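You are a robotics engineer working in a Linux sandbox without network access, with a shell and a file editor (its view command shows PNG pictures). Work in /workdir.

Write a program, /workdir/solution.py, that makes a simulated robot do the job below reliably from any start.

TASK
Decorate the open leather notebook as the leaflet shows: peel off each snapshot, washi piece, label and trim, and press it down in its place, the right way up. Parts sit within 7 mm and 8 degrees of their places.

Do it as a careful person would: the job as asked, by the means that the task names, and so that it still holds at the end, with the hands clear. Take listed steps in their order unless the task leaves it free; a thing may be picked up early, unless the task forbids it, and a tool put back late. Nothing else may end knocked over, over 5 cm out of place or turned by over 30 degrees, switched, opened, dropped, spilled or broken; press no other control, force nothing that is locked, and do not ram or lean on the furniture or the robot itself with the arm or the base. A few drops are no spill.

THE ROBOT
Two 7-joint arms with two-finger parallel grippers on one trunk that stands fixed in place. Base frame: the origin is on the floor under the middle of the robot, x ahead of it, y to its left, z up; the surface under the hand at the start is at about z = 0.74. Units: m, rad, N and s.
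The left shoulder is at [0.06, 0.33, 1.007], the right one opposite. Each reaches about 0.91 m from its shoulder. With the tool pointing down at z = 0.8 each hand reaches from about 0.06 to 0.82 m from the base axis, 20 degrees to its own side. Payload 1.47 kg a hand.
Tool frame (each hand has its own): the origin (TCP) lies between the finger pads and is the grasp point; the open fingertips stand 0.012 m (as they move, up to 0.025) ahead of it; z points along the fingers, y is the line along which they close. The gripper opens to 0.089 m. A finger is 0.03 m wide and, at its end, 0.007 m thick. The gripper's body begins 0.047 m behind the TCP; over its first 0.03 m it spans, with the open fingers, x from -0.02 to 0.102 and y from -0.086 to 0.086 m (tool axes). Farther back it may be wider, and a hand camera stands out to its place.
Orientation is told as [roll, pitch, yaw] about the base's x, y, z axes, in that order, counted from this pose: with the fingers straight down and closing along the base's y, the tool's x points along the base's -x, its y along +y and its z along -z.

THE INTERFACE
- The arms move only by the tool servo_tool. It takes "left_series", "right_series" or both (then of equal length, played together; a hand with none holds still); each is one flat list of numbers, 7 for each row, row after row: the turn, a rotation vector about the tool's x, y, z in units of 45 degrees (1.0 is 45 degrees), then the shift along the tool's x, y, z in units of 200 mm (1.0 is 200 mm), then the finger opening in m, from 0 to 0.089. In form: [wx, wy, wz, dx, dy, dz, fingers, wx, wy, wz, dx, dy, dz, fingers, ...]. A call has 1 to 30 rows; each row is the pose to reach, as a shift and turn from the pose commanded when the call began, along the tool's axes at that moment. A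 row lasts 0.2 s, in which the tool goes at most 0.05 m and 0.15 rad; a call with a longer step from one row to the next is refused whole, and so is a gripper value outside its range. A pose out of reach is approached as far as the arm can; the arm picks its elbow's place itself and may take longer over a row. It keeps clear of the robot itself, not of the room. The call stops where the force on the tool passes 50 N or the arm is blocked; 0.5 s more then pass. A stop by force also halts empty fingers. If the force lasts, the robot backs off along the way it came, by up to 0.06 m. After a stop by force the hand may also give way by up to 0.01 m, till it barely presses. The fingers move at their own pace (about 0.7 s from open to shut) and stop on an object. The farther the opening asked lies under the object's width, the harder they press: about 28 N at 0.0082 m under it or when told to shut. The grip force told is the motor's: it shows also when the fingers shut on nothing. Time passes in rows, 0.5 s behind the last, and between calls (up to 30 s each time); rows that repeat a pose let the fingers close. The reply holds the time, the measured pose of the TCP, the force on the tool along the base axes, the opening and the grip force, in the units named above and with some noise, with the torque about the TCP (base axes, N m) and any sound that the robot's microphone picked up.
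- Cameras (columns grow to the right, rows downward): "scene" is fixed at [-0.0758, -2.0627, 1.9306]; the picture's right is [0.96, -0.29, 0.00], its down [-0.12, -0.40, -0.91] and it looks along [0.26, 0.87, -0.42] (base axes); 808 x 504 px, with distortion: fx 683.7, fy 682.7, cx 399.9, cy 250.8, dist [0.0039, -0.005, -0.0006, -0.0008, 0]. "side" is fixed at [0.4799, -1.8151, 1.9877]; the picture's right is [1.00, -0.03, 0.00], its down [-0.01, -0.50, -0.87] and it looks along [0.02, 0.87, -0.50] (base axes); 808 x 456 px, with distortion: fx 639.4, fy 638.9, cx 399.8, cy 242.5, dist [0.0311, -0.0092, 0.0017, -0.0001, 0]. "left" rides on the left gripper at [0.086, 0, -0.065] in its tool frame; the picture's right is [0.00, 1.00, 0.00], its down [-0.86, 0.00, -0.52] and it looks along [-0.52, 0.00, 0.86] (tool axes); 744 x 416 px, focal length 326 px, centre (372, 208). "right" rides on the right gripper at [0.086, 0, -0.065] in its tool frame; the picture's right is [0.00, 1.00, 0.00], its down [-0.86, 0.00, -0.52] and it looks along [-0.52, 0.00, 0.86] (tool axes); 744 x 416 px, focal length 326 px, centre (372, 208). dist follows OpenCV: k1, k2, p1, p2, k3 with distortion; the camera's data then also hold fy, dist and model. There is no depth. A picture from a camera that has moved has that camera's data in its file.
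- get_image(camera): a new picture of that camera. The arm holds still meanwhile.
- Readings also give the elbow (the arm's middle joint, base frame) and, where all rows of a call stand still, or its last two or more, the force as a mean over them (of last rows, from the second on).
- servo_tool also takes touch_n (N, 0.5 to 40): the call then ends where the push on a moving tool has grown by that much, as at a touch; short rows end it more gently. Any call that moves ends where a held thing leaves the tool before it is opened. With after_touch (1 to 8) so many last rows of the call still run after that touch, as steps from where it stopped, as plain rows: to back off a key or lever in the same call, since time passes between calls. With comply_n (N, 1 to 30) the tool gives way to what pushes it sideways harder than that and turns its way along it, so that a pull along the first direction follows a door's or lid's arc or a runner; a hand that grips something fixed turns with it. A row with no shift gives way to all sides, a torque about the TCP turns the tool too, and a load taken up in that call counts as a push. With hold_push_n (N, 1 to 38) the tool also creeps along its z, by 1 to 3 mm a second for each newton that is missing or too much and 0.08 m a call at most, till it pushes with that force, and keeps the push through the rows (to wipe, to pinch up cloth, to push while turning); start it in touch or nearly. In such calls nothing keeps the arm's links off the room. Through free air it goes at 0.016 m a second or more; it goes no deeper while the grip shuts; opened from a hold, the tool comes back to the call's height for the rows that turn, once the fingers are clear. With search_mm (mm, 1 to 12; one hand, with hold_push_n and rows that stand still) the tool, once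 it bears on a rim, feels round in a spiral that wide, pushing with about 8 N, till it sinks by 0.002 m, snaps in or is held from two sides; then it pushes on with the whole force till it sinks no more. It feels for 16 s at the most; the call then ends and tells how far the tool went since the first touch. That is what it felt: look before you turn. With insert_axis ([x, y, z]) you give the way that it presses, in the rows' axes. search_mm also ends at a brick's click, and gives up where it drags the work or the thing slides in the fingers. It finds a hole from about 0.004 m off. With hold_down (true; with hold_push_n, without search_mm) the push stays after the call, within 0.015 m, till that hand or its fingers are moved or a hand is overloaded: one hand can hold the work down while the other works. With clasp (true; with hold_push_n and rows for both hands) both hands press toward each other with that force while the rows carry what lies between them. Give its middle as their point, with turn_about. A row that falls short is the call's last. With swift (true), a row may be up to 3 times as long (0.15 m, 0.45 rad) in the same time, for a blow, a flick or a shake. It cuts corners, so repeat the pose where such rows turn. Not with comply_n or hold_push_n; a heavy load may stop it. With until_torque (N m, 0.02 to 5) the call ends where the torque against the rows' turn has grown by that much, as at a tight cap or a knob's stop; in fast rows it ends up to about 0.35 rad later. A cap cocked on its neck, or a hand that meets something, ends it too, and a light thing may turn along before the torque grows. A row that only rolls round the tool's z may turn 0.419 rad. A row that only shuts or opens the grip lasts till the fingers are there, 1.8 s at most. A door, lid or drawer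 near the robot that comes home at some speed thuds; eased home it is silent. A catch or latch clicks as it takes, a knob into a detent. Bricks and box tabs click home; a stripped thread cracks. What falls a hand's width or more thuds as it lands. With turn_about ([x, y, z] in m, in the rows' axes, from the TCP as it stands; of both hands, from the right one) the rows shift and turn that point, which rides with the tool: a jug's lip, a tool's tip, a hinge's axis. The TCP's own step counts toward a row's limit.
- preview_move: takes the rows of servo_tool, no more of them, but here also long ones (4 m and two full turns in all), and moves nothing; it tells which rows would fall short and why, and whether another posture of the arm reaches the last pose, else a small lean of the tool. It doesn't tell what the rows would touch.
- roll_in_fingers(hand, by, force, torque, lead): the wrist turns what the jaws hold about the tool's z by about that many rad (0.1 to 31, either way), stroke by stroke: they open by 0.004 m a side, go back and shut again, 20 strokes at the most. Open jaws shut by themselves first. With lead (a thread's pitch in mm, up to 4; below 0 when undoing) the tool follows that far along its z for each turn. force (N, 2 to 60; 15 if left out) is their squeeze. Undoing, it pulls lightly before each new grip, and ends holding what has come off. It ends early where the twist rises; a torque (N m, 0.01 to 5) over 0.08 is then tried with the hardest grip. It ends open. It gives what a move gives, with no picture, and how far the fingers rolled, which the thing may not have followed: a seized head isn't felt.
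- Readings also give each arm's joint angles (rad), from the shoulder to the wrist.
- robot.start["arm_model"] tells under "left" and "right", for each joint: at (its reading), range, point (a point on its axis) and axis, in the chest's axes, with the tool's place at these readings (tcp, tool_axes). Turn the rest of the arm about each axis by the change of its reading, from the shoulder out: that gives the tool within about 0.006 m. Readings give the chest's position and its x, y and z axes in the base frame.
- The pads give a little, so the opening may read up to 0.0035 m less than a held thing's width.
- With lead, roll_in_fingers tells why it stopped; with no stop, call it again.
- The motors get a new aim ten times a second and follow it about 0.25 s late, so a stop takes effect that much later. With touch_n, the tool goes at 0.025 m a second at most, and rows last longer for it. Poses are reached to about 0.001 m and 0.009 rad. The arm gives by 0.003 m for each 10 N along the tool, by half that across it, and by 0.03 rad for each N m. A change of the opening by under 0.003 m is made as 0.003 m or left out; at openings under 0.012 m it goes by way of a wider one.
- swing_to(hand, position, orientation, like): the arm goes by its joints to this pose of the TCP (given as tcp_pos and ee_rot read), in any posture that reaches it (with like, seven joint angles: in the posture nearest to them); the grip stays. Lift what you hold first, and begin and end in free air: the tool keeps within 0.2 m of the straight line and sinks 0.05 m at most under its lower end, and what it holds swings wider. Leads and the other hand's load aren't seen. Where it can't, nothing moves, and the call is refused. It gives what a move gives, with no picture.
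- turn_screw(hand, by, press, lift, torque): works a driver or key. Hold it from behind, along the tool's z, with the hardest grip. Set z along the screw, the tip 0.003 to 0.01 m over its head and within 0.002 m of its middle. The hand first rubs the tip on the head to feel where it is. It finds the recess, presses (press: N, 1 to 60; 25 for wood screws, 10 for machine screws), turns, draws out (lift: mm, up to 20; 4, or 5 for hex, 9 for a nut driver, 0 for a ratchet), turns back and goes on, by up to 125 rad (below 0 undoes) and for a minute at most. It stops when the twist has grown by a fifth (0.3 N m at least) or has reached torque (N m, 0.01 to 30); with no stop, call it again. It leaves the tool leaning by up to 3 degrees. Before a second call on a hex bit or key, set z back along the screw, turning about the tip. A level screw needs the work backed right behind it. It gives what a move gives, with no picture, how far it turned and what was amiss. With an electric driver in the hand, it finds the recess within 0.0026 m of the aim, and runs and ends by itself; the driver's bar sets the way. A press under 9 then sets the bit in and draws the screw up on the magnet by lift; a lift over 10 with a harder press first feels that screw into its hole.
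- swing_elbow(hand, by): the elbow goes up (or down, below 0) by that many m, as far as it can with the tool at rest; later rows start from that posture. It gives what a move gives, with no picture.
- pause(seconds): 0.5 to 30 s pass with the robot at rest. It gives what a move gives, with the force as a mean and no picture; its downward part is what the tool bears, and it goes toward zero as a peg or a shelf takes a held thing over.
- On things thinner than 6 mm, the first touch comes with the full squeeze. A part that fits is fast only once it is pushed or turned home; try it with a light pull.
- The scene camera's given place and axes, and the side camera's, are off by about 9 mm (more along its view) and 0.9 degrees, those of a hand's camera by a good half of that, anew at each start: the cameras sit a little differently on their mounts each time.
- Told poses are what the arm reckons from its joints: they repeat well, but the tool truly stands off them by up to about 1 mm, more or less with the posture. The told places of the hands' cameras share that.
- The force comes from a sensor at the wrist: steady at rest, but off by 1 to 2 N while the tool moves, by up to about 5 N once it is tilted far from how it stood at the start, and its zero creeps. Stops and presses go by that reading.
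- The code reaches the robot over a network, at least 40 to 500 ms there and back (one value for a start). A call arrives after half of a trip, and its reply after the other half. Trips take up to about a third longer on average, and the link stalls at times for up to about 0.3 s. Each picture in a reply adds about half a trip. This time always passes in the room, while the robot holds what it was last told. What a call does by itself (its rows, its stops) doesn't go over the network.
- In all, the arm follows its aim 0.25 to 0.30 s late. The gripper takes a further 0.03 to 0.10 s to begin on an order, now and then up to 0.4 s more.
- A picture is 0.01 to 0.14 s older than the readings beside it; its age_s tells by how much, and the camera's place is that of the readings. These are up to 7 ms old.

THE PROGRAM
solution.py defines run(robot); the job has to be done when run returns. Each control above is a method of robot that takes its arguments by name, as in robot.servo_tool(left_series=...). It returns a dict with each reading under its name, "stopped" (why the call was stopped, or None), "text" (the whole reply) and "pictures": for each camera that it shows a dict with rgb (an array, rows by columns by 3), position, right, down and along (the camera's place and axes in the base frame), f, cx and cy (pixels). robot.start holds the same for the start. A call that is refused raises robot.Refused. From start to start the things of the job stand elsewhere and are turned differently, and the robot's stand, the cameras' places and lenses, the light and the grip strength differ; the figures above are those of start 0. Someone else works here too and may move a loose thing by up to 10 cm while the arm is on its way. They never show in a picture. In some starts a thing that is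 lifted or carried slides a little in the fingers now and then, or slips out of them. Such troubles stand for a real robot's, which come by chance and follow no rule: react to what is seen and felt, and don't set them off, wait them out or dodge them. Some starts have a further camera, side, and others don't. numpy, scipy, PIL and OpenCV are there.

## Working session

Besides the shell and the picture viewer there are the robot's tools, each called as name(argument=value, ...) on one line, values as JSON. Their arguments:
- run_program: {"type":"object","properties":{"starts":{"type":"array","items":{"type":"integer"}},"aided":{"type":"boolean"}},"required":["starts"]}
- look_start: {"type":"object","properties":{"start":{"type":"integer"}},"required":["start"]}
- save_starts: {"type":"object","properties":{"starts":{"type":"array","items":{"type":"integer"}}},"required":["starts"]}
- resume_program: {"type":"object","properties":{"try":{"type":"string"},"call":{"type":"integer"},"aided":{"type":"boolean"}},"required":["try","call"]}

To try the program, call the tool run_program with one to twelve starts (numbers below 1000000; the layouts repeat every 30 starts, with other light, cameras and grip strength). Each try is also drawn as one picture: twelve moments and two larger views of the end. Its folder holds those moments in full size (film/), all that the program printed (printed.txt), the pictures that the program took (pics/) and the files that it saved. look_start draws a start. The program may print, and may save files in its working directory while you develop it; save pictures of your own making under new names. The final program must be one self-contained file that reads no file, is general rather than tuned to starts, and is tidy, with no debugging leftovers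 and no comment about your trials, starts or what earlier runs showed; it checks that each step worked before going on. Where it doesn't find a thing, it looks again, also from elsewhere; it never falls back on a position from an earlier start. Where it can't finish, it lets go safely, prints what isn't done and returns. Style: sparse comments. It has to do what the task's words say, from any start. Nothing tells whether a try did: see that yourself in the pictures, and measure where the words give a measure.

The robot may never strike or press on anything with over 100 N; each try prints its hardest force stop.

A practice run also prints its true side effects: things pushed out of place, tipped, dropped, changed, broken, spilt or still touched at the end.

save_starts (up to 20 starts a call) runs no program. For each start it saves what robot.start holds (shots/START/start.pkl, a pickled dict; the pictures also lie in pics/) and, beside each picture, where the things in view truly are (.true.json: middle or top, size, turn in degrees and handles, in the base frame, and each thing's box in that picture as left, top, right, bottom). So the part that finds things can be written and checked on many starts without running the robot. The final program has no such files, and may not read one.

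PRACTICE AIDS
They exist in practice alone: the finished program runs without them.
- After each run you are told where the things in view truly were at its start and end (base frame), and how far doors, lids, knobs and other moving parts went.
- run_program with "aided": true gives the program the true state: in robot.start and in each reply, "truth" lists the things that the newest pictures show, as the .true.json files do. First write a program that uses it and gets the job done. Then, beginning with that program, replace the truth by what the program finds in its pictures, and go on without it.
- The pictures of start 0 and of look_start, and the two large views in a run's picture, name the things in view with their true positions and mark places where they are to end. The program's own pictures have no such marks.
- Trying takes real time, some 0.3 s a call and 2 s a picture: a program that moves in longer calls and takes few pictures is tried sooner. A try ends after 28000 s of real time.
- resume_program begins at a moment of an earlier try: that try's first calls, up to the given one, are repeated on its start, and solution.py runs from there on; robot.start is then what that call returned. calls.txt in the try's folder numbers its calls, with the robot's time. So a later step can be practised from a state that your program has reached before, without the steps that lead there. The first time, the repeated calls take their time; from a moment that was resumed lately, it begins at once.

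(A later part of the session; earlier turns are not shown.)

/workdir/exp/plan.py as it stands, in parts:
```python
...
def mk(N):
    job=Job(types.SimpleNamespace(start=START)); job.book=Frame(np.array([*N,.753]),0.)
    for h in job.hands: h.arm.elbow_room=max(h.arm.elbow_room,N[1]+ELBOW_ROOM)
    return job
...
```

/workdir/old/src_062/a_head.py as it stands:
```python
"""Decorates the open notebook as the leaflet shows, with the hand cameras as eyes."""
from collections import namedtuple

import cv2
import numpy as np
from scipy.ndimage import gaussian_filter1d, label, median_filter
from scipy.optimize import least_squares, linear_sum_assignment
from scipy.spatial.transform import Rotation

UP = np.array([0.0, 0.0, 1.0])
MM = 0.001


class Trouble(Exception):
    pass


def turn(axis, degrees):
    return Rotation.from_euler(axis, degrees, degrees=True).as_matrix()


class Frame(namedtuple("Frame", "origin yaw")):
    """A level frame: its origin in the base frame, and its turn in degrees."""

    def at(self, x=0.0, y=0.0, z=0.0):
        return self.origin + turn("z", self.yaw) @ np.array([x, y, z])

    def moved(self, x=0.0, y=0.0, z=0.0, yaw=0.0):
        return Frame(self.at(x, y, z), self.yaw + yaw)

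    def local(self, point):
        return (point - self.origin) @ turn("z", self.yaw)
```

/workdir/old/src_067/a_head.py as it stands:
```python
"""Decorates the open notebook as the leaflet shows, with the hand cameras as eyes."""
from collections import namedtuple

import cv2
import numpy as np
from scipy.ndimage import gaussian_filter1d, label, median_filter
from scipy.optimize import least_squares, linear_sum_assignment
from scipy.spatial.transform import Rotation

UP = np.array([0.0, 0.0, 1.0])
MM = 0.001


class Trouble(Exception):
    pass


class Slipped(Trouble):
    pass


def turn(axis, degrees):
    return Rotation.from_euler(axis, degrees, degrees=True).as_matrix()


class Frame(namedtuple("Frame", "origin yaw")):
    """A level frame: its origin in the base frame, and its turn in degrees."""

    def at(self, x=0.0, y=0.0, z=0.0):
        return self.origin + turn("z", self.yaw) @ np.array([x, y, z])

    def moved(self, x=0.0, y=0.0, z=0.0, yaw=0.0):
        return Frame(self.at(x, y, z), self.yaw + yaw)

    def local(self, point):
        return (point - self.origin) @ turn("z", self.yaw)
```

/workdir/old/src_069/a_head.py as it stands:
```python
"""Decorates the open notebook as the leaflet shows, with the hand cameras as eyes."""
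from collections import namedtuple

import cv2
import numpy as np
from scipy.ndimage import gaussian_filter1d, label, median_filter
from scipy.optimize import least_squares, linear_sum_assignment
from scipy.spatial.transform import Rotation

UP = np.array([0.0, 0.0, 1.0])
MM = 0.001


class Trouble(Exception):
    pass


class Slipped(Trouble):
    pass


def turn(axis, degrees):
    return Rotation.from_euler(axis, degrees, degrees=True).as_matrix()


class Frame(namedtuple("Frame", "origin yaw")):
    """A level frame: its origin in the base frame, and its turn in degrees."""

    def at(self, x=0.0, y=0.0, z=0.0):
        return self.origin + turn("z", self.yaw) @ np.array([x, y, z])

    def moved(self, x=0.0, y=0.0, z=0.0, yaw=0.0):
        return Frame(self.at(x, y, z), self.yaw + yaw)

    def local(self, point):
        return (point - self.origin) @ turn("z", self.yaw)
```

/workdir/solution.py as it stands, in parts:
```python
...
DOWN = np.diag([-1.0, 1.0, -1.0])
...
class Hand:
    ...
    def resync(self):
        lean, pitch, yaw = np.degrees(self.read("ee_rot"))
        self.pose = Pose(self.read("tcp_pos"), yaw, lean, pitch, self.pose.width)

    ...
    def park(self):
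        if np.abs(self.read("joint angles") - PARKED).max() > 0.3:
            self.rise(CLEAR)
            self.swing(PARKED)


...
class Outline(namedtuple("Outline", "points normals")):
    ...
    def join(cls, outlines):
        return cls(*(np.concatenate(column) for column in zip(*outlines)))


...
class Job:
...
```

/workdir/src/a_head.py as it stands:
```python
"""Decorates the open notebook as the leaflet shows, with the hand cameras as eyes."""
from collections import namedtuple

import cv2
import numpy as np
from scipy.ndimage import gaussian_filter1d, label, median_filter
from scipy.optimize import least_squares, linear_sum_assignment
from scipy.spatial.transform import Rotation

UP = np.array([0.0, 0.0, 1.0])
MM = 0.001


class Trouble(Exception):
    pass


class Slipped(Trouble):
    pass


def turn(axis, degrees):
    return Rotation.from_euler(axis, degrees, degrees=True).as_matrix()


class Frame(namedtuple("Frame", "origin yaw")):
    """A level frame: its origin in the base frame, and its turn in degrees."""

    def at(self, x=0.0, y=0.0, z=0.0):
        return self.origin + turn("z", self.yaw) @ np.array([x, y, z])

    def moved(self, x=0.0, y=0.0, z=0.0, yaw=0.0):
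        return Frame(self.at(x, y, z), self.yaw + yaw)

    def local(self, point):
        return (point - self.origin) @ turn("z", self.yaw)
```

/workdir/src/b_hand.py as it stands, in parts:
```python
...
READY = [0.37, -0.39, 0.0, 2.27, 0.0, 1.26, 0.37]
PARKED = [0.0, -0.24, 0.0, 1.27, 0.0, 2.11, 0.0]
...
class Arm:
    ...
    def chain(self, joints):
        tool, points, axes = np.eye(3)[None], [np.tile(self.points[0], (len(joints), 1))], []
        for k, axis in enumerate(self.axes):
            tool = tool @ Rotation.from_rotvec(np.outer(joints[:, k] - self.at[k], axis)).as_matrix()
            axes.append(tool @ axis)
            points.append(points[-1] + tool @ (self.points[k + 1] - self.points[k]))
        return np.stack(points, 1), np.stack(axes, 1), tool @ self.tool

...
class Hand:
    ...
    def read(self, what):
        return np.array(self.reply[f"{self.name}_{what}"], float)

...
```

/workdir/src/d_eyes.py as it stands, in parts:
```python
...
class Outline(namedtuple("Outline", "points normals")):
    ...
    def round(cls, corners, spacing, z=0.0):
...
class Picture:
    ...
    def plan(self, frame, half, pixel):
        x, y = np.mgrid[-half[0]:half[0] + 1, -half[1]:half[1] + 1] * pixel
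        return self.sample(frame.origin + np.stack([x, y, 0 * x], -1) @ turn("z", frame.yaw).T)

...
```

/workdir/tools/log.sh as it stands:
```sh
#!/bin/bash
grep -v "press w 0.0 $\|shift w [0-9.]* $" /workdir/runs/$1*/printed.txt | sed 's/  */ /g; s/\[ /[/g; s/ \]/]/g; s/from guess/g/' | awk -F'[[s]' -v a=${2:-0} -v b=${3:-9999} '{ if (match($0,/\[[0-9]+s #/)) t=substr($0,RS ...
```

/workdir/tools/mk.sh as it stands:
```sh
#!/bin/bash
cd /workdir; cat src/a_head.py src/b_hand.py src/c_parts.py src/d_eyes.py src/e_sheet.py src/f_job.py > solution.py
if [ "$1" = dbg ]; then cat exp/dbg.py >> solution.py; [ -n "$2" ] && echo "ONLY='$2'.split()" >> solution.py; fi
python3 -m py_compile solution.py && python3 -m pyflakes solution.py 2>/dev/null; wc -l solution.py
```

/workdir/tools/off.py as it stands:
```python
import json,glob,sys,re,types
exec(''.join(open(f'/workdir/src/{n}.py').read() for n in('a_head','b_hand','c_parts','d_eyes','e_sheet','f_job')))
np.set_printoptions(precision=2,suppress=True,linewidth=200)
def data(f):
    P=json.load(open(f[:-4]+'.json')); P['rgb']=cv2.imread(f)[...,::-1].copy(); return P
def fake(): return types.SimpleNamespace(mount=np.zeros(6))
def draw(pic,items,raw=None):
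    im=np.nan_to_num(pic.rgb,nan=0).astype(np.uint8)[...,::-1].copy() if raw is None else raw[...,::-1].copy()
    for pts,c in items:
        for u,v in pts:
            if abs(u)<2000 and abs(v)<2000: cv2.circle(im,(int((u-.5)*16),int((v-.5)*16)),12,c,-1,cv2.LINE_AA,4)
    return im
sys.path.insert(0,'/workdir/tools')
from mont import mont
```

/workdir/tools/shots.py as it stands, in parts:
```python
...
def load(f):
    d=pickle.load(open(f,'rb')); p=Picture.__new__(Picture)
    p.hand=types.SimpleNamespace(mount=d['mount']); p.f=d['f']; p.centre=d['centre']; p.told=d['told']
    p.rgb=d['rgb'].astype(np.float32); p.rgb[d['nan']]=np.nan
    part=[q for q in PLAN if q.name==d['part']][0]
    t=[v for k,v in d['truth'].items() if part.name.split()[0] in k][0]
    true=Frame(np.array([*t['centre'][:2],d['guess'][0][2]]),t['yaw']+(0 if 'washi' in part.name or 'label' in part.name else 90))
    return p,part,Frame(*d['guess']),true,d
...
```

run_program(starts=[91,64], aided=true)

```text
start 91: the program ran to its end; ended at 879 s after 488 calls; force stops 0; side effects: none; picture: runs/078_start91/film.png
truly, at the start (base frame, m): small lake snapshot middle [0.598, 0.397, 0.819], turned -90.0 degrees; small meadow snapshot middle [0.586, 0.292, 0.819], turned -90.0 degrees; small sunset snapshot middle [0.586, -0.092, 0.819], turned -90.0 degrees; small snow snapshot middle [0.596, -0.197, 0.819], turned -90.0 degrees; long beige washi piece middle [0.448, 0.315, 0.787], turned 0.0 degrees; long teal washi piece middle [0.448, 0.265, 0.787], turned 0.0 degrees; long red washi piece middle [0.448, -0.065, 0.787], turned 0.0 degrees; long blue washi piece middle [0.448, -0.115, 0.787], turned 0.0 degrees; yellow caption label middle [0.585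, 0.482, 0.819], turned 0.0 degrees; pink caption label middle [0.585, -0.282, 0.819], turned 0.0 degrees; stick-on wax seal middle [0.437, 0.39, 0.79], turned -90.0 degrees; stick-on gold star middle [0.438, 0.46, 0.79], turned -90.0 degrees; stick-on purple heart middle [0.437, -0.19, 0.79], turned -90.0 degrees; stick-on mint button middle [0.437, -0.26, 0.79], turned -90.0 degrees; sticker project board middle [0.505, 0.1, 0.779], turned -90.0 degrees; open leather notebook middle [0.54, 0.1, 0.75], turned -90.0 degrees
truly, at the end (base frame, m): small lake snapshot middle [0.603, 0.163, 0.753], turned -90.0 degrees; small meadow snapshot middle [0.504, 0.153, 0.753], turned -91.0 degrees; small sunset snapshot middle [0.612, 0.044, 0.753], turned -90.0 degrees; small snow snapshot middle [0.522, 0.033, 0.753], turned -90.0 degrees; long beige washi piece middle [0.548, 0.158, 0.753], turned -91.0 degrees; long teal washi piece middle [0.573, 0.046, 0.753], turned -90.0 degrees; long red washi piece middle [0.475, 0.041, 0.753], turned -90.0 degrees; long blue washi piece middle [0.606, 0.116, 0.753], turned 0.0 degrees; yellow caption label middle [0.462, 0.174, 0.753], turned -90.0 degrees; pink caption label middle [0.452, 0.028, 0.753], turned -90.0 degrees; stick-on wax seal middle [0.457, 0.127, 0.755], turned -91.0 degrees; stick-on gold star middle [0.503, 0.081, 0.756], turned -91.0 degrees; stick-on purple heart middle [0.541, 0.081, 0.755], turned -89.0 degrees; stick-on mint button middle [0.452, 0.077, 0.755], turned -90.0 degrees
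OFF [ 0.2 -0.8  0. ] 0.0
    [673s #354] press w 0.0 
    [674s #356] onpage [0. 0. 0.] -1.0 TRUE OFF [0.2 0.2 0. ] 0.0
[688s #361] yellow label left 270 1 38 68
    [688s #362] pinpoint 0.62 from guess [ 5.5 -1.4  0. ] 0.0 err [ 0.9 -1.2  0.2] 0.2 
    [700s #369] peel w 0.4 q [ 0.4  0.2 -1.1  2.4 -1.2 -0.7  2.4] 
    REFUSED swing_to 700.4 it found no way there; nothing moved
    REFUSED swing_to 704.8 it found no way there; nothing moved
    [712s #378] flat [-2.  2.  0.] 1.0
    [720s #382] lay w 22.4 0,1,12 0,-2,8
    [729s #387] onpage [0.5 1.  0. ] 0.0 TRUE OFF [0.2 2.1 0. ] 0.0
    [740s #392] press w 0.0 
    [742s #394] onpage [0.5 1.  0. ] 0.0 TRUE OFF [0.2 3.1 0. ] 0.0
[746s #397] wax seal left 180 0 90 90
    [746s #398] pinpoint 0.61 from guess [ 3.5 -0.5  0. ] 0.0 err [ 1.7 -0.9  0.2] 0.2 
    [762s #408] shift w 32.9 
    [763s #410] pinpoint 0.54 from guess [-2.  -0.5  0. ] 0.0 err [ 1.2 -0.7  0.2] 0.6 TRUE OFF [-1.6  0.3  0. ] -1.0
    [768s #413] press w 0.0 
    [770s #415] pinpoint 0.52 from guess [-2. -0.  0.] 0.0 err [ 1.6 -0.4  0.2] 0.6 TRUE OFF [-2.6  0.3  0. ] -1.0
[778s #421] gold star left -18 0 90 90
    [778s #422] pinpoint 0.62 from guess [ 2.  -0.5  0. ] 0.0 err [-0.5 -0.4  0.2] 0.2 
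    [795s #432] shift w 34.4 
    [797s #434] pinpoint 0.51 from guess [ 0.5 -1.   0. ] -0.5 err [-0.6 -0.3  0.2] 0.1 TRUE OFF [ 0.4 -0.4  0. ] -1.0
    [804s #438] press w 0.0 -4,-1,12
    [806s #440] pinpoint 0.49 from guess [ 1. -1.  0.] -0.0 err [-0.4 -0.5  0.2] 0.6 TRUE OFF [ 0.4 -0.4  0. ] -1.0
[818s #446] purple heart left 0 0 90 90
    [818s #447] pinpoint 0.45 from guess [1.5 1.  0. ] -1.5 err [ 0.3 -0.2  0.2] -1.3 
    [834s #457] shift w 34.4 
    [835s #459] pinpoint 0.41 from guess [-0.5  0.   0. ] 3.5 err [ 0.1 -0.4  0.2] 2.1 TRUE OFF [-0.6 -0.5  0. ] 1.0
    [841s #462] press w 0.0 
    [842s #464] pinpoint 0.4 from guess [-0.5 -1.1  0. ] 4.0 err [-0.1 -1.5  0.2] 2.5 TRUE OFF [-0.6 -0.5  0. ] 1.0
[851s #468] mint button right 180 0 90 90
    [851s #469] pinpoint 0.47 from guess [2.5 1.  0. ] 0.0 err [ 1.  -1.7  0.2] 0.2 
    [868s #479] shift w 30.4 
    [869s #481] pinpoint 0.47 from guess [-2.  -0.5  0. ] 0.0 err [-0.3 -0.9  0.2] -0.3 TRUE OFF [-1.4  0.3  0. ] 0.0
    [874s #484] press w 0.0 
    [875s #486] pinpoint 0.45 from guess [-1. -1.  0.] 0.0 err [ 0.6 -0.9  0.2] -0.3 TRUE OFF [-1.4  0.3  0. ] 0.0
All parts are pressed down in their places.
END 878.8 488 55.348093025 book (array([545.3, 100.9, 753.2]), np.float64(-0.3))

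start 64: the program ran to its end; ended at 1651 s after 749 calls; force stops 0; side effects: none; picture: runs/078_start64/film.png
truly, at the start (base frame, m): small lake snapshot middle [0.498, 0.397, 0.819], turned -90.0 degrees; small meadow snapshot middle [0.486, 0.292, 0.819], turned -90.0 degrees; small sunset snapshot middle [0.486, -0.092, 0.819], turned -90.0 degrees; small snow snapshot middle [0.496, -0.197, 0.819], turned -90.0 degrees; long beige washi piece middle [0.348, 0.315, 0.787], turned 0.0 degrees; long teal washi piece middle [0.348, 0.265, 0.787], turned 0.0 degrees; long red washi piece middle [0.348, -0.065, 0.787], turned 0.0 degrees; long blue washi piece middle [0.348, -0.115, 0.787], turned 0.0 degrees; yellow caption label middle [0.485, 0.482, 0.819], turned 0.0 degrees; pink caption label middle [0.485, -0.282, 0.819], turned 0.0 degrees; stick-on wax seal middle [0.337, 0.39, 0.79], turned -90.0 degrees; stick-on gold star middle [0.338, 0.46, 0.79], turned -90.0 degrees; stick-on purple heart middle [0.337, -0.19, 0.79], turned -90.0 degrees; stick-on mint button middle [0.337, -0.26, 0.79], turned -90.0 degrees; sticker project board middle [0.405, 0.1, 0.779], turned -90.0 degrees; open leather notebook middle [0.44, 0.1, 0.75], turned -90.0 degrees
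truly, at the end (base frame, m): small lake snapshot middle [0.615, 0.066, 0.754], turned 63.0 degrees; small meadow snapshot middle [0.541, 0.147, 0.754], turned -118.0 degrees; small sunset snapshot middle [0.59, -0.002, 0.753], turned -118.0 degrees; small snow snapshot middle [0.498, 0.028, 0.753], turned -118.0 degrees; long beige washi piece middle [0.583, 0.126, 0.753], turned -121.0 degrees; long teal washi piece middle [0.551, 0.019, 0.753], turned -118.0 degrees; long red washi piece middle [0.461, 0.06, 0.753], turned -118.0 degrees; long blue washi piece middle [0.606, 0.026, 0.753], turned -114.0 degrees; yellow caption label middle [0.512, 0.186, 0.753], turned -118.0 degrees; pink caption label middle [0.434, 0.057, 0.753], turned -118.0 degrees; stick-on wax seal middle [0.491, 0.14, 0.755], turned -118.0 degrees; stick-on gold star middle [0.504, 0.081, 0.755], turned -118.0 degrees; stick-on purple heart middle [0.539, 0.065, 0.755], turned -115.0 degrees; stick-on mint button middle [0.46, 0.1, 0.755], turned -118.0 degrees
ge [1.6 7.  0. ] -1.0 TRUE OFF [ 1.1 -1.1  0. ] -1.0
    [1422s #618] press w 0.0 
    [1423s #620] book True 0.88 [545.   83.4] -28.0 err [-7.3  1.1  0. ] -0.0
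    [1423s #620] onpage [1.5 7.  0. ] 0.0 TRUE OFF [1.6 0.2 0. ] -1.0
[1438s #626] yellow label left 270 1 38 68
    [1438s #627] pinpoint 0.65 from guess [ 2.5 -0.9  0. ] 0.0 err [ 0.7 -0.1  0. ] 0.0 
    [1452s #634] peel w 0.4 q [-0.1 -0.4 -0.2  2.7  1.8  0.2 -0.5] 
    [1463s #641] flat NONE
    [1472s #645] lay w 22.6 -17,-6,30 1,3,11 0,-1,8
    [1474s #647] onpage [-3.5  0.   0. ] 0.0 TRUE OFF [-3.   1.4  0. ] 0.0
    [1486s #652] press w 0.0 
    [1488s #654] onpage [-3.5  0.5  0. ] 0.0 TRUE OFF [-2.1  1.9  0. ] 0.0
[1497s #659] wax seal left 0 0 90 90
    [1497s #660] pinpoint 0.56 from guess [-4.   1.5  0. ] 0.0 err [-2.3  0.3  0. ] 0.0 
    [1516s #671] shift w 32.9 
    [1518s #673] pinpoint 0.66 from guess [2. 0. 0.] 0.0 err [-1.8 -0.1  0. ] 0.3 TRUE OFF [ 4.8 -0.   0. ] 0.0
    [1524s #676] press w 0.0 
    [1525s #678] pinpoint 0.66 from guess [ 2. -0.  0.] 0.0 err [-1.5  0.1  0. ] 0.3 TRUE OFF [ 3.9 -0.5  0. ] 0.0
[1536s #683] gold star left -18 0 90 90
    [1536s #684] pinpoint 0.6 from guess [-1.5  0.   0. ] 0.0 err [-0.3  0.1  0. ] 0.0 
    [1555s #694] shift w 34.4 
    [1556s #696] pinpoint 0.63 from guess [ 1. -1.  0.] 0.0 err [-0.4 -0.4  0. ] 0.3 TRUE OFF [ 1.  -0.7  0. ] 0.0
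    [1562s #699] press w 0.0 
    [1564s #701] pinpoint 0.63 from guess [ 1.  -0.5  0. ] 0.0 err [-0.6  0.2  0. ] 0.3 TRUE OFF [ 1.  -0.7  0. ] 0.0
[1574s #706] purple heart left 0 0 90 90
    [1574s #707] pinpoint 0.48 from guess [-1.5  1.5  0. ] -2.0 err [0.1 0.9 0. ] -2.0 
    [1592s #717] shift w 34.4 
    [1594s #719] pinpoint 0.49 from guess [-0.   1.5  0. ] 0.0 err [0.  0.5 0. ] -2.7 TRUE OFF [-0.5  1.   0. ] 3.0
    [1600s #722] press w 0.0 
    [1601s #724] pinpoint 0.49 from guess [-0.   1.5  0. ] 4.0 err [0.  0.6 0. ] 1.3 TRUE OFF [-0.5  1.   0. ] 3.0
[1612s #729] mint button left 0 0 90 90
    [1612s #730] pinpoint 0.53 from guess [-2.5  1.5  0. ] 0.0 err [-1.3  0.3  0. ] 0.0 
    [1636s #740] shift w 29.6 
    [1638s #742] pinpoint 0.49 from guess [-1. -0.  0.] 0.0 err [-1.4  0.1  0. ] 0.2 TRUE OFF [1.4 0.1 0. ] 0.0
    [1643s #745] press w 0.0 -7,9,26
    [1645s #747] pinpoint 0.53 from guess [-1.  0.  0.] 0.0 err [-1.5  0.6  0. ] 0.3 TRUE OFF [1.4 0.1 0. ] 0.0
Not done: lake snapshot, blue washi, pink label
END 1650.9 749 265.655154219 book (array([552.3,  79.7, 753. ]), np.float64(-27.7))
```

```bash
cd /workdir; tools/log.sh 078_start91 0 690 | cut -c1-150
```

```text
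[10s #6] spot_book True 0.67 [4. 4. 2.] 0.0
[37s #19] spot_book True 0.67 [4. 0. 0.2] 0.0
[59s #32] calibrated left [-1.1 -1.1 7.4 8.8 -7.3 -3.8] 0.89 [540.3 99.3 753.2] [0.3 -0.7 0.2] 0.2
[83s #44] calibrated right [1.5 -0.1 17.5 13. -2.6 -3.8] 0.91 [539.5 99.4 753.2] [-0.5 -0.6 0.2] 0.2
 shelved 14 of 14 missing [] max err 3.590221303667155
[99s #50] snow snapshot left 270 1 38 68
 [99s #51] pinpoint 0.57 g [0.5 1.5 0.] 0.5 err [0.8 0.8 0.2] 0.7 
 [112s #58] peel w 0.4 q [-1.3 -1.2 1.8 1.5 0.5 0.6 2.4] 
 [120s #63] flat [-0.5 -1. 0.] 1.0
 [130s #68] lay w 30.8 -4,1,17 -7,2,18 1,0,7
 [132s #70] onpage [0.5 -0.5 0.] 1.0 TRUE OFF [0.7 -0.2 0.] 0.0
 [153s #80] onpage [0.5 -0.5 0.] 1.0 TRUE OFF [0.7 -0.2 0.] 0.0
[158s #82] sunset snapshot left 270 1 38 68
 [158s #83] pinpoint 0.65 g [1. 1. 0.] -0.5 err [1. 1. 0.2] -0.3 
 wiggle 3 [0.2 0.3 -0.9]
 [175s #92] peel w 0.4 q [-1.2 -1. 1.8 2. 0.6 0.3 2.2] 2,-2,-8
 [181s #97] flat [-2.5 0.5 0.] 0.0
 [191s #102] lay w 24.9 -5,1,14 -7,1,16 0,-1,6
 [192s #104] onpage [-0.5 -1.5 0.] 0.0 TRUE OFF [-1.1 -2. 0.] 0.0
 [214s #113] press w 0.0 -7,3,13
 [215s #115] onpage [-0.5 -1.5 0.] 0.0 TRUE OFF [-0.1 -2. 0.] 0.0
[229s #121] meadow snapshot left 270 1 38 74
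 [229s #122] pinpoint 0.63 g [2. 1. 0.] 0.5 err [0.9 0.7 0.2] 0.7 
 wiggle 3 [0.2 0.3 -0.9]
 [245s #131] peel w 0.4 q [-1.3 -0.9 1.4 2.5 2. 0.5 0.3] 0,1,-11
 [257s #138] flat [-3. -1. 0.] 0.0
 [265s #142] lay w 25.3 -6,1,21 2,-1,10
 [267s #144] onpage [-0.5 -2.5 0.] 0.0 TRUE OFF [0.3 -3.4 0.] 0.0
 odd press [-12.8 4.8 28.] tip 0.5 cmd -12.8 [0.5 0.3 -0.2 2.3 0.1 0.6 1.8]
 [287s #152] press w 0.0 -13,5,28
 [289s #154] onpage [-0.5 -2.5 0.] 0.0 TRUE OFF [0.3 -2.4 0.] 0.0
[301s #159] lake snapshot left 270 1 38 68
 [301s #160] pinpoint 0.65 g [2.5 -0.5 0.] 0.0 err [0.1 0. 0.2] 0.2 
 [314s #167] peel w 0.4 q [-1.3 -0.5 1.2 2.5 1.9 0.4 -0.] 
 [322s #172] flat [-1.5 0.5 0.] 1.0
 [331s #176] lay w 32.9 -8,0,21 0,0,6
 [332s #178] onpage [-1. 0.5 0.] 0.0 TRUE OFF [0.6 0.6 0.] 0.0
 [354s #188] onpage [-1. 0.5 0.] 0.0 TRUE OFF [0.6 -0.4 0.] 0.0
[367s #192] teal washi right 270 1 38 74
 [367s #193] pinpoint 0.47 g [3.5 0. 0.] -0.5 err [0.5 -0.6 0.2] -0.3 
 [382s #200] peel w 0.4 q [0.8 0.7 0.6 1.4 -1.4 1.3 0.3] 1,2,-3 1,2,-3 1,2,-3 1,2,-3 2,1,-3 1,2,-3 1,2,-3
 [392s #206] flat [2.6 -1.4 0.] 2.0
 [401s #210] lay w 32.9 1,-1,11 1,-2,8
 [402s #212] onpage [2. -0. 0.] 0.0 TRUE OFF [-0.2 1.2 0.] 1.0
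 [416s #219] onpage [2. -0. 0.] 0.0 TRUE OFF [-0.2 2.2 0.] 1.0
[429s #225] beige washi left 270 1 68 74
 [429s #226] pinpoint 0.51 g [2.5 0.5 0.] 0.5 err [-0.6 0.1 0.2] 0.7 
 [449s #233] peel w 0.4 q [-0.9 -0.8 0.8 2.6 0.8 0.9 1.] 
 [458s #238] flat [-1.5 0.5 0.] 0.0
 [466s #242] lay w 32.5 -2,-2,3 0,-1,13 0,-3,10
 [468s #244] onpage [0.5 -0.5 0.] 0.0 TRUE OFF [1.3 -0.4 0.] -1.0
 [480s #249] press w 0.0 -12,5,25
 [481s #251] onpage [-0. -0.5 0.] 0.0 TRUE OFF [1.3 0.6 0.] -1.0
 REFUSED swing_to 489.4 it found no way there; nothing moved
[495s #258] blue washi left 270 1 38 68
 [495s #259] pinpoint 0.69 g [2.5 1.5 0.] -0.5 err [0.6 0.1 0.2] -0.3 
 [510s #266] peel w 0.4 q [-0.7 -0.9 1.6 2.2 0.2 0.4 2.6] 
 [518s #271] flat [-2.5 3. 0.] 0.0
 [528s #276] flat [1. 0.5 0.] 0.0
 [536s #280] lay w 32.5 -6,0,10 0,-1,5
 [537s #282] onpage [2. -2. 0.] 0.0 TRUE OFF [1.9 -2.9 0.] 0.0
 [552s #288] press w 0.0 -7,1,13
 [553s #290] onpage [1.5 -2. 0.] 0.0 TRUE OFF [2.9 -2.9 0.] 0.0
 REFUSED swing_to 563.5 it found no way there; nothing moved
[570s #297] red washi left 270 1 38 68
 [570s #298] pinpoint 0.6 g [3.5 0.5 0.] 0.5 err [1.4 0.1 0.2] 0.7 
 [584s #305] peel w 0.4 q [-0.6 -0.9 1.5 2.3 0.2 0.4 2.5] 
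 [596s #312] flat [-1.5 1.5 0.] 0.0
 [604s #316] lay w 32.5 0,3,14 2,-2,8
 [606s #318] onpage [1. 0.5 0.] 0.0 TRUE OFF [0.2 1.5 0.] 0.0
 [619s #325] onpage [1. 1. 0.] 1.0 TRUE OFF [0.2 1.5 0.] 0.0
[628s #328] pink label left 90 -1 38 74
 [628s #329] pinpoint 0.52 g [3. -0. 0.] 0.0 err [0.5 -0.5 0.2] 0.2 
 [640s #336] peel w 0.4 q [1.3 1. -0.4 1. -0.6 0.8 -0.2] 
 [652s #343] flat [-0.5 -1. 0.] -1.0
 [660s #347] lay w 22.0 -2,1,12 1,-2,8
 [662s #349] onpage [0. 0. 0.] 0.0 TRUE OFF [0.2 -0.8 0.] 0.0
 [674s #356] onpage [0. 0. 0.] -1.0 TRUE OFF [0.2 0.2 0.] 0.0
[688s #361] yellow label left 270 1 38 68
 [688s #362] pinpoint 0.62 g [5.5 -1.4 0.] 0.0 err [0.9 -1.2 0.2] 0.2 
```

```bash
cd /workdir && tools/log.sh 078_start64 0 1430 | cut -c1-150
```

```text
[10s #6] spot_book True 0.63 [0. 4. 2.] 0.0
[38s #19] spot_book True 0.64 [4. 0. 0.] 0.0
[56s #29] calibrated left [-0.4 -1.2 1.9 0.6 -4.6 3.6] 0.91 [440.3 100.7 753.] [0.3 0.7 0.] 0.2
[90s #44] calibrated right [-7.5 -2.2 -2.4 -5.1 4.5 -2.9] 0.89 [441. 100.4 753.] [1. 0.4 0.] 0.1
 shelved 14 of 14 missing [] max err 3.9660215703177117
[104s #48] snow snapshot left 90 -1 38 68
 [104s #49] pinpoint 0.58 g [-1.5 1. 0.] -0.5 err [1.4 0.7 0.] -0.1 
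 [120s #56] peel w 0.4 q [0.6 0.5 0.6 1.7 -1.4 1.1 0.3] 
 [129s #61] flat [-0.1 -2. 0.] -3.0
 [140s #66] lay w 31.4 -2,0,15 -4,2,22 1,0,6
 [142s #68] book True 0.6 [440.6 102.2] 0.0 err [5.6 0.2 0.] 0.0
 [142s #68] onpage [-5. -2. 0.] 0.0 TRUE OFF [0.7 -2.2 0.] 0.0
 [165s #78] book True 0.6 [440.6 101.3] 0.2 err [4.6 1.3 0.] 0.2
 [165s #78] onpage [-3.5 -2. 0.] 0.0 TRUE OFF [0.7 -2.2 0.] 0.0
 REFUSED swing_to 172.1 it found no way there; nothing moved
[178s #84] sunset snapshot left 270 1 38 68
 [178s #85] pinpoint 0.67 g [-1. -0.5 0.] 0.5 err [1.2 0.7 0.] 0.9 
 wiggle 3 [0.5 1.8 -9.2]
 wiggle 4 [0.5 1.5 0.2]
 [201s #96] peel w 0.4 q [-0.8 -0.9 1.7 2.2 0.2 0.3 2.5] 1,-1,-8 0,2,-12
 [204s #98] book True 0.71 [440.6 101.4] 0.3 err [4.6 1.4 0.] 0.3
 [209s #101] book True 0.61 [440.6 101.1] 0.3 err [4.6 1.1 0.] 0.3
 [209s #101] flat [-1.5 1.5 0.] 0.0
 [219s #106] lay w 24.4 -4,2,13 -6,2,18 0,0,5
 [221s #108] book True 0.68 [440.6 102.3] 0.1 err [8.6 0.3 0.] 0.1
 [221s #108] onpage [-3.5 0.5 0.] 0.0 TRUE OFF [4.9 0. 0.] 0.0
 [246s #117] press w 0.0 -5,2,13
 [248s #119] book True 0.69 [440.6 101.4] 0.1 err [6.6 0.4 0.] 0.1
 [248s #119] onpage [-2. 0.5 0.] 1.0 TRUE OFF [4.9 -0. 0.] 0.0
[261s #123] meadow snapshot right 270 1 38 68
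 [261s #124] pinpoint 0.65 g [-0. -1.5 0.] -0.5 err [-0.1 0.2 0.] -0.1 
 wiggle 3 [-1.4 0.6 -11.5]
 wiggle 4 [0.4 0.2 -2.]
 [285s #135] peel w 0.4 q [0.9 0.8 0.5 1.2 -1.4 1.2 0.2] 2,4,-8 -1,0,-12
 [293s #140] flat [-1.5 1.5 0.] 0.0
 [303s #145] lay w 24.4 0,-1,4 -2,-1,13 -3,-4,19 1,2,8
 [305s #147] onpage [0. 0. 0.] 0.0 TRUE OFF [0.3 -0.4 0.] 0.0
 [329s #157] onpage [0. 0. 0.] 0.0 TRUE OFF [0.3 -0.4 0.] 0.0
[344s #163] lake snapshot left 90 -1 38 74
 [344s #164] pinpoint 0.67 g [4. -1.5 0.] 0.0 err [2.2 0.3 0.] 0.4 
 [360s #171] peel w 0.4 q [0.1 -0.5 -0. 2.7 1.9 -0. 2.8] 
 REFUSED swing_to 360.0 it found no way there; nothing moved
lake snapshot: the left hand does not reach its aim
Drawing back: the left hand does not reach its aim
[394s #188] spot_book True 0.67 [1. 2. 0.] 0.0
 shelved 10 of 11 missing ['lake snapshot'] max err 1.8032544889333062
 print 0.41
 print 0.36
lake snapshot: it is not to be found
[468s #213] spot_book True 0.65 [1. -2. 0.] 0.0
 shelved 10 of 11 missing ['lake snapshot'] max err 2.0619715691197777
 print 0.34
 print 0.35
lake snapshot: it is not to be found
[548s #238] spot_book True 0.67 [1. 2. 0.] 0.0
 shelved 10 of 11 missing ['lake snapshot'] max err 2.3052606689609356
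 print 0.35
 print 0.34
lake snapshot: it is not to be found
[627s #258] teal washi right 270 1 62 74
 [627s #259] pinpoint 0.47 g [1. -0.5 0.] 0.5 err [0.5 0. 0.] 0.5 
 [645s #266] peel w 0.4 q [0.8 0.6 0.7 1.4 -0.9 1.3 0.1] 
 [656s #271] flat [-2.5 2. 0.] -1.0
 [665s #275] lay w 32.9 0,-3,12 2,-1,5
 [666s #277] onpage [-1. 0.5 0.] 0.0 TRUE OFF [-0.7 1.2 0.] 0.0
 [682s #284] onpage [-1. 0.5 0.] 0.0 TRUE OFF [-1.7 1.2 0.] 0.0
 REFUSED swing_to 691.3 it found no way there; nothing moved
[698s #291] beige washi right 90 -1 62 74
 [698s #292] pinpoint 0.59 g [0.5 -1. 0.] -0.5 err [0. 0.5 0.] -0.5 
 [716s #299] peel w 0.4 q [1.6 0.8 -0.5 1. -0.1 1.2 2.8] 
 [732s #306] flat [-5. -2. 0.] 0.0
 [744s #311] flat [-0. -1. 0.] -1.0
 [753s #315] lay w 32.9 1,-3,8 1,0,5
 [755s #317] onpage [2. 2.5 0.] 0.0 TRUE OFF [2.3 3.6 0.] -1.0
 [769s #324] onpage [2. 3. 0.] 0.0 TRUE OFF [2.3 2.6 0.] -1.0
[786s #330] blue washi left 270 1 38 74
 [786s #331] pinpoint 0.63 g [1. -0.5 0.] -0.5 err [1.5 0.7 0.] -0.5 
 wiggle 3 [0.7 0.8 1.]
 [807s #340] peel w 0.4 q [0.6 0. 0.7 2.2 -1.1 1.1 -2.7] 2,-3,-7
 STOP 808.8 stopped (left hand): the held thing left the tool; the commanded pose is now the measured one
 [823s #347] flat NONE
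 STOP 828.3 stopped in row 4 (left hand): the held thing left the tool; the commanded pose is now the measured one
 [834s #352] lay w 32.6 0,0,4 3,-2,14 2,-2,10
 [836s #354] onpage NONE TRUE OFF [-16.8 2.4 29.] 52.0
blue washi: it does not show where it should
[858s #366] spot_book True 0.62 [2. 2. 0.] 2.0
 shelved 7 of 8 missing ['blue washi'] max err 2.5419431075986583
 print 0.58
 print 0.61
[909s #377] seek blue washi z 0 err [23.7 -209. -479.] 92.0 tilt 90
[920s #380] blue washi left 90 -1 38 68
 [920s #381] onpage [0.5 1. 0.] 1.0 TRUE OFF [-68.7 65.3 38.] 6.0
 settle [-2.4 1.1 9.] tip 754.4
 [940s #392] shift w 0.4 -1,0,5 0,0,4 -1,0,4 0,0,4 0,0,4 -1,1,6 -1,1,6 -2,1,9 -3,1,7
 [942s #394] book False 0.15 [424. 112.] 3.0 err [-32.4 18.8 0.] 7.0
[952s #399] spot_book True 0.51 [0.9 1.1 0.] 1.0
 [960s #403] onpage [7.5 -13.5 0.] 4.0 TRUE OFF [29.7 -10.8 41.] -72.0
 settle [-0.2 0.2 3.1] tip 753.8
 STOP 971.4 stopped in row 4 (left hand): the held thing left the tool; the commanded pose is now the measured one
blue washi: the left hand was stopped: stopped in row 4 (left hand): the held thing left the tool; the commanded pose is now the measured one
[992s #422] spot_book True 0.49 [0.8 2.1 0.] 0.0
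 shelved 7 of 8 missing ['blue washi'] max err 1.9318825744093082
 print 0.56
 print 0.57
[1046s #433] seek blue washi z 0 err [-84.2 -87.6 0.] 178.0 tilt 0
[1057s #436] blue washi left 90 -1 38 74
 [1057s #437] onpage [0. 0.5 0.] -2.0 TRUE OFF [15.5 -38.3 0.] -86.0
 settle [-0.3 -0.1 3.3] tip 753.5
 [1076s #447] shift w 0.0 0,0,3 0,0,3 -2,2,4
 [1077s #449] book False 0.04 [460. 100.] -6.0 err [-46.5 1.5 0.] 11.0
[1087s #454] spot_book True 0.55 [0.3 -1. 0.] 2.0
 [1096s #458] onpage NONE TRUE OFF [15.4 -38.4 0.] -86.0
blue washi: it does not show where it should
[1118s #470] spot_book True 0.5 [-0.9 2.9 0.] 2.0
 shelved 7 of 8 missing ['blue washi'] max err 1.7104083901419913
 print 0.58
 print 0.62
[1173s #481] seek blue washi z 0 err [-84.1 -87.2 0.] 176.0 tilt 0
[1188s #486] blue washi left 270 1 38 68
 [1188s #487] onpage [-1. 1. 0.] 1.0 TRUE OFF [15.4 -38.4 0.] -86.0
 settle [0.1 -0.1 3.8] tip 753.5
 [1210s #500] shift w 0.0 0,0,3 1,0,3 0,0,4 -1,3,4
 [1212s #502] book False 0.06 [504. 88.] -15.0 err [-44.8 -13.6 0.] 13.0
[1218s #505] spot_book True 0.58 [1.3 1.8 0.] 1.0
 [1224s #507] onpage NONE TRUE OFF [15.8 -38.8 0.] -87.0
blue washi: it does not show where it should
[1242s #514] red washi left 270 1 38 68
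 [1242s #515] pinpoint 0.61 g [1.5 0. 0.] 0.5 err [2.7 0.6 0.] 0.5 
 [1258s #522] peel w 0.4 q [0.9 -0.1 0.4 2.4 -1.1 1. -2.7] 
 [1274s #529] flat [-1.5 0.5 0.] 0.0
 [1283s #533] lay w 32.9 1,0,12 2,-2,9
 [1285s #535] onpage [0.5 -0.5 0.] 1.0 TRUE OFF [-1.7 0.5 0.] 0.0
 [1298s #540] press w 0.0 -9,7,27
 [1299s #542] onpage [0.5 -0.5 0.] 1.0 TRUE OFF [-0.3 0.1 0.] 0.0
[1308s #545] pink label left 90 -1 38 68
 [1308s #546] pinpoint 0.56 g [0.5 -0. 0.] 0.0 err [0.7 0. 0.] 0.0 
 [1323s #553] peel w 0.4 q [1.2 0.7 -0. 1.3 -1. 1. 0.2] 
 [1335s #560] flat [-3.5 -0.6 0.] 1.0
 [1344s #565] flat [1. -0.5 0.] 1.0
 [1353s #569] lay w 22.9 -1,1,12 1,-1,8
 [1355s #571] book True 0.89 [544.1 83.2] -28.2 err [-8. 0.5 0.] -0.2
 [1355s #571] onpage [1.5 7. 0.] 0.0 TRUE OFF [1.6 0.2 0.] -1.0
 settle [0.2 -1. 3.7] tip 753.4
 [1373s #584] shift w 0.0 0,-1,4 1,0,4
 [1375s #586] book True 0.86 [544.1 83.2] -28.2 err [-8.1 0.5 0.] -0.2
 [1375s #586] onpage [1.1 7. 0.] -1.0 TRUE OFF [0.7 -0.2 0.] -1.0
 settle [0.3 -1.1 4.] tip 753.5
 [1390s #597] shift w 0.0 0,0,3 0,0,3 0,-1,4 2,-1,4
 [1392s #599] book True 0.86 [544.3 83.1] -28.2 err [-7.8 0.5 0.] -0.2
 [1392s #599] onpage [1.1 7. 0.] -1.0 TRUE OFF [1.1 -1.1 0.] -1.0
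 settle [-0.3 0.4 4.] tip 753.4
 [1408s #611] shift w 0.0 0,0,3 0,0,4 2,0,4
 [1409s #613] book True 0.86 [544.7 83.2] -28.2 err [-7.5 0.8 0.] -0.2
 [1409s #613] onpage [1.6 7. 0.] -1.0 TRUE OFF [1.1 -1.1 0.] -1.0
 [1423s #620] book True 0.88 [545. 83.4] -28.0 err [-7.3 1.1 0.] -0.0
 [1423s #620] onpage [1.5 7. 0.] 0.0 TRUE OFF [1.6 0.2 0.] -1.0
```

```bash
cd /workdir && sed -n 338,356p runs/078_start64/calls.txt | tr '\n' ';'; ls runs/078_start64/pics | grep png | awk 'NR>55 && NR<75' | tr '\n' ' '; cat tools/mont.py
```

```text
338 808.8 s swing_to;339 815.1 s swing_to;340 816.2 s servo_tool;341 816.5 s get_image;342 818.5 s servo_tool;343 822.6 s servo_tool;344 823.0 s get_image;345 826.0 s servo_tool;346 828.3 s servo_tool;347 830.2 s servo_tool;348 832.5 s servo_tool;349 834.0 s servo_tool;350 835.5 s servo_tool;351 835.9 s get_image;352 838.0 s servo_tool;353 839.7 s servo_tool;354 841.1 s servo_tool;355 842.2 s servo_tool;356 845.3 s swing_to;305_right.png 314_right.png 318_right.png 324_right.png 331_right.png 340_right.png 351_right.png 355_right.png 360_right.png 366_right.png 373_right.png 381_left.png 395_left.png 398_left.png 405_left.png 416_left.png 417_right.png 421_left.png 422_right.png import cv2,numpy as np,sys
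def mont(fs,cols=2,out='/workdir/view/a.png',rot=False,scale=1,crop=None):
    ims=[cv2.imread(f) if isinstance(f,str) else f for f in fs]
    if crop: ims=[i[crop[1]:crop[3],crop[0]:crop[2]] for i in ims]
    if rot: ims=[np.ascontiguousarray(i[::-1,::-1]) for i in ims]
    if scale!=1: ims=[cv2.resize(i,None,fx=scale,fy=scale,interpolation=cv2.INTER_CUBIC if scale>1 else cv2.INTER_AREA) for i in ims]
    h=max(i.shape[0] for i in ims); w=max(i.shape[1] for i in ims)
    ims=[cv2.copyMakeBorder(i,0,h-i.shape[0],0,w-i.shape[1],0) for i in ims]
    while len(ims)%cols: ims.append(ims[0]*0)
    cv2.imwrite(out,np.vstack([np.hstack(ims[i:i+cols]) for i in range(0,len(ims),cols)]))
if __name__=='__main__':
    import argparse
    a=argparse.ArgumentParser(); a.add_argument('f',nargs='+'); a.add_argument('-c',type=int,default=2); a.add_argument('-r',action='store_true'); a.add_argument('-s',type=float,default=1); a.add_argument('-o',default='/workdir/view/a.png'); a.add_argument('-x',type=int,nargs=4)
    a=a.parse_args(); mont(a.f,a.c,a.o,a.r,a.s,a.x)
```

```bash
cd /workdir && ls runs/078_start64/pics | grep png | grep left | tr '\n' ' ' | cut -c1-900; sed -n 328,338p runs/078_start64/calls.txt | tr '\n' ';'; grep -c get_image runs/078_start64/calls.txt
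```

```text
000_left.png 006_left.png 011_left.png 027_left.png 029_left.png 032_left.png 034_left.png 037_left.png 064_left.png 075_left.png 079_left.png 088_left.png 100_left.png 109_left.png 124_left.png 127_left.png 135_left.png 148_left.png 199_left.png 224_left.png 229_left.png 233_left.png 238_left.png 243_left.png 252_left.png 257_left.png 261_left.png 266_left.png 270_left.png 280_left.png 284_left.png 289_left.png 294_left.png 298_left.png 381_left.png 395_left.png 398_left.png 405_left.png 416_left.png 421_left.png 434_left.png 447_left.png 452_left.png 457_left.png 475_left.png 479_left.png 492_left.png 504_left.png 510_left.png 514_left.png 525_left.png 529_left.png 544_left.png 559_left.png 563_left.png 565_left.png 573_left.png 584_left.png 587_left.png 594_left.png 601_left.png 605_left.png 616_left.png 619_left.png 624_left.png 631_left.png 646_left.png 659_left.png 673_left.png 681
328 787.0 s get_image;329 788.6 s servo_tool;330 790.1 s servo_tool;331 793.5 s servo_tool;332 796.9 s servo_tool;333 798.2 s servo_tool;334 801.4 s servo_tool;335 802.5 s servo_tool;336 805.0 s servo_tool;337 806.7 s servo_tool;338 808.8 s swing_to;134
```

```bash
cd /workdir && P=runs/078_start64/pics; python3 tools/mont.py $P/381_left.png $P/395_left.png $P/398_left.png $P/405_left.png -c 2 -r -s 0.9
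```

```text
(no output)
```

View /workdir/view/a.png

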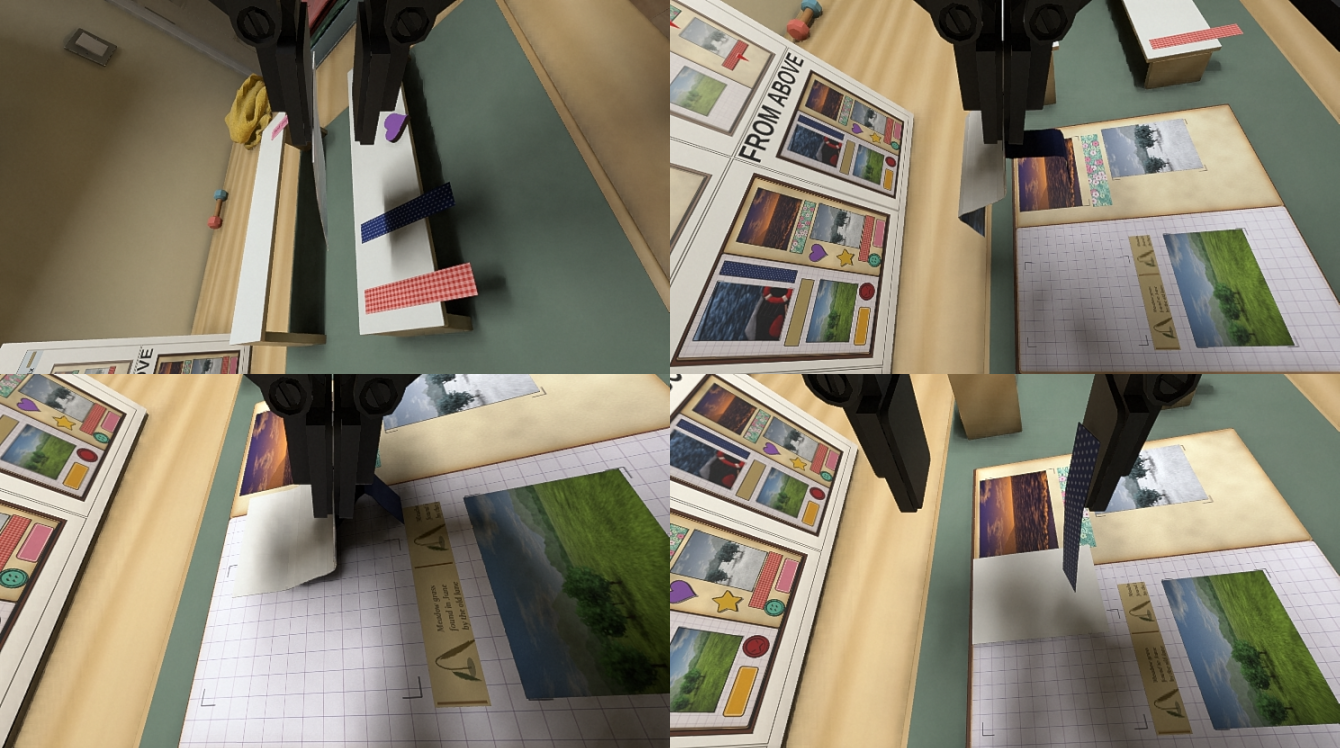

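```bash
cd /workdir && cat > exp/sw.py <<'E'
exec(open('/workdir/exp/plan.py').read().split("if __name__")[0])
np.set_printoptions(precision=2,suppress=True,linewidth=200)
job=mk((.44,.1))
def trace(h,a,b):
    q=np.linspace(a,b,21); P,_,T=job.hands[h].arm.chain(q); p=P[:,7]
    d=p[-1]-p[0]; u=np.clip((p-p[0])@d/(d@d),0,1); dev=np.linalg.norm(p-p[0]-u[:,None]*d,axis=1).max()
    print('dev %.2f sink %.3f'%(dev,min(p[0,2],p[-1,2])-p[:,2].min()),'from',p[0],'to',p[-1],'heel',np.linalg.norm(p-.27*T[:,:,2]-P[:,0],axis=1).min().round(2))
print('refused'); 
trace(0,[0.1,-0.5,0,2.7,1.9,0,2.8],READY); trace(0,[0.4,0.2,-1.1,2.4,-1.2,-0.7,2.4],READY)
print('accepted?')
for h,q in [(0,[-1.3,-0.9,1.4,2.5,2.,0.5,0.3]),(0,[1.3,1.,-0.4,1.,-0.6,0.8,-0.2]),(0,[-0.6,-0.9,1.5,2.3,0.2,0.4,2.5]),(0,[0.6,0.,0.7,2.2,-1.1,1.1,-2.7]),(0,[-0.1,-0.4,-0.2,2.7,1.8,0.2,-0.5]),(1,[1.6,0.8,-0.5,1.,-0.1,1.2,2.8])]: trace(h,q,READY)
trace(0,READY,PARKED)
E
python3 exp/sw.py; grep -n "swing_to" runs/078_start64/calls.txt | sed -n '8,26p' | cut -d: -f2 | tr '\n' ';'; cat tools/shots.py; python3 - <<'E'
import glob,pickle
for f in sorted(glob.glob('/workdir/runs/078_start64/shot*.pkl')):
    d=pickle.load(open(f,'rb'))
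    if 135<d['t']<250 or 1350<d['t']<1380: print(f[-7:-4],d['t'],d['kind'],d['part'])
E
```

```text
refused
dev 0.11 sink 0.000 from [0.48 0.36 0.99] to [0.4  0.2  1.02] heel 0.25
dev 0.07 sink 0.000 from [0.57 0.49 0.97] to [0.4  0.2  1.02] heel 0.35
accepted?
dev 0.12 sink 0.000 from [0.56 0.32 0.96] to [0.4  0.2  1.02] heel 0.31
dev 0.13 sink 0.000 from [ 0.53 -0.31  0.92] to [0.4  0.2  1.02] heel 0.46
dev 0.10 sink 0.000 from [ 0.42 -0.07  0.99] to [0.4  0.2  1.02] heel 0.45
dev 0.04 sink 0.000 from [ 0.35 -0.08  0.99] to [0.4  0.2  1.02] heel 0.46
dev 0.10 sink 0.000 from [0.47 0.47 0.95] to [0.4  0.2  1.02] heel 0.26
dev 0.12 sink 0.000 from [0.32 0.33 0.99] to [ 0.4  -0.2   1.02] heel 0.46
dev 0.04 sink 0.000 from [0.4  0.2  1.02] to [0.37 0.33 1.3 ] heel 0.46
42 88.6 s swing_to;46 98.3 s swing_to;80 172.1 s swing_to;120 256.1 s swing_to;158 336.9 s swing_to;159 339.1 s swing_to;160 342.7 s swing_to;179 380.7 s swing_to;180 384.2 s swing_to;182 388.4 s swing_to;183 392.7 s swing_to;191 405.5 s swing_to;194 424.1 s swing_to;195 428.4 s swing_to;198 444.2 s swing_to;199 447.7 s swing_to;204 456.0 s swing_to;205 459.5 s swing_to;207 462.9 s swing_to;exec(open('/workdir/tools/off.py').read())
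import pickle
def load(f):
    d=pickle.load(open(f,'rb')); p=Picture.__new__(Picture)
    p.hand=types.SimpleNamespace(mount=d['mount']); p.f=d['f']; p.centre=d['centre']; p.told=d['told']
    p.rgb=d['rgb'].astype(np.float32); p.rgb[d['nan']]=np.nan
    part=[q for q in PLAN if q.name==d['part']][0]
    t=[v for k,v in d['truth'].items() if part.name.split()[0] in k][0]
    true=Frame(np.array([*t['centre'][:2],d['guess'][0][2]]),t['yaw']+(0 if 'washi' in part.name or 'label' in part.name else 90))
    return p,part,Frame(*d['guess']),true,d
def planview(p,frame,half=(130,90),px=.0005):
    im=np.nan_to_num(p.plan(frame,half,px)).astype(np.uint8)[::-1,::-1,::-1].copy(); return im
003 141.6 pin snow snapshot
004 164.8 pin snow snapshot
005 178.5 pin sunset snapshot
006 208.7 flat sunset snapshot
007 220.7 pin sunset snapshot
008 248.0 pin sunset snapshot
039 1355.2 pin pink label
040 1374.7 pin pink label
```

```bash
cd /workdir && tools/mk.sh >/dev/null && cat >> solution.py <<'E'

np.set_printoptions(precision=1,suppress=True,linewidth=200)
def run(robot):
    job=Job(robot); h=job.hands[0]; job.hands[1].park()
    def to(q):
        P,_,T=h.arm.chain(np.array([q])); a=Rotation.from_matrix(T[0]@DOWN).as_euler('xyz')
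        try: h.reply=robot.swing_to(hand='left',position=P[0,7].tolist(),orientation=a.tolist(),like=[float(x) for x in q])
        except robot.Refused as e: return 'NO'
        h.resync(); return 'ok%.2f'%np.abs(h.read('joint angles')-q).max()
    def go(q,tag):
        q=np.array(q,float); q0=h.read('joint angles'); r=to(q); out=[r]
        if r=='NO':
            for n in (2,4,8):
                q1=h.read('joint angles'); rs=[]
                for k in range(1,n+1):
                    rs.append(to(q1+(q-q1)*k/n))
                    if rs[-1]=='NO': break
                out.append(f'{n}:'+','.join(rs))
                if rs[-1]!='NO': break
        print(tag,q0,'>',q,*out)
    go(READY,'ready')
    for q in ([0.1,-0.5,0,2.7,1.9,0,2.8],[0.4,0.2,-1.1,2.4,-1.2,-0.7,2.4],[-.8,-.9,1.7,2.2,.2,.3,2.5],[-.7,-.9,1.6,2.2,.2,.4,2.6],[1.3,1.,-0.4,1.,-0.6,0.8,-0.2],[0.6,0.,0.7,2.2,-1.1,1.1,-2.7],[-0.1,-0.4,-0.2,2.7,1.8,0.2,-0.5],[-1.3,-0.9,1.4,2.5,2.,0.5,0.3]):
        go(q,'to'); go(READY,'back')
E
```

```text
(no output)
```

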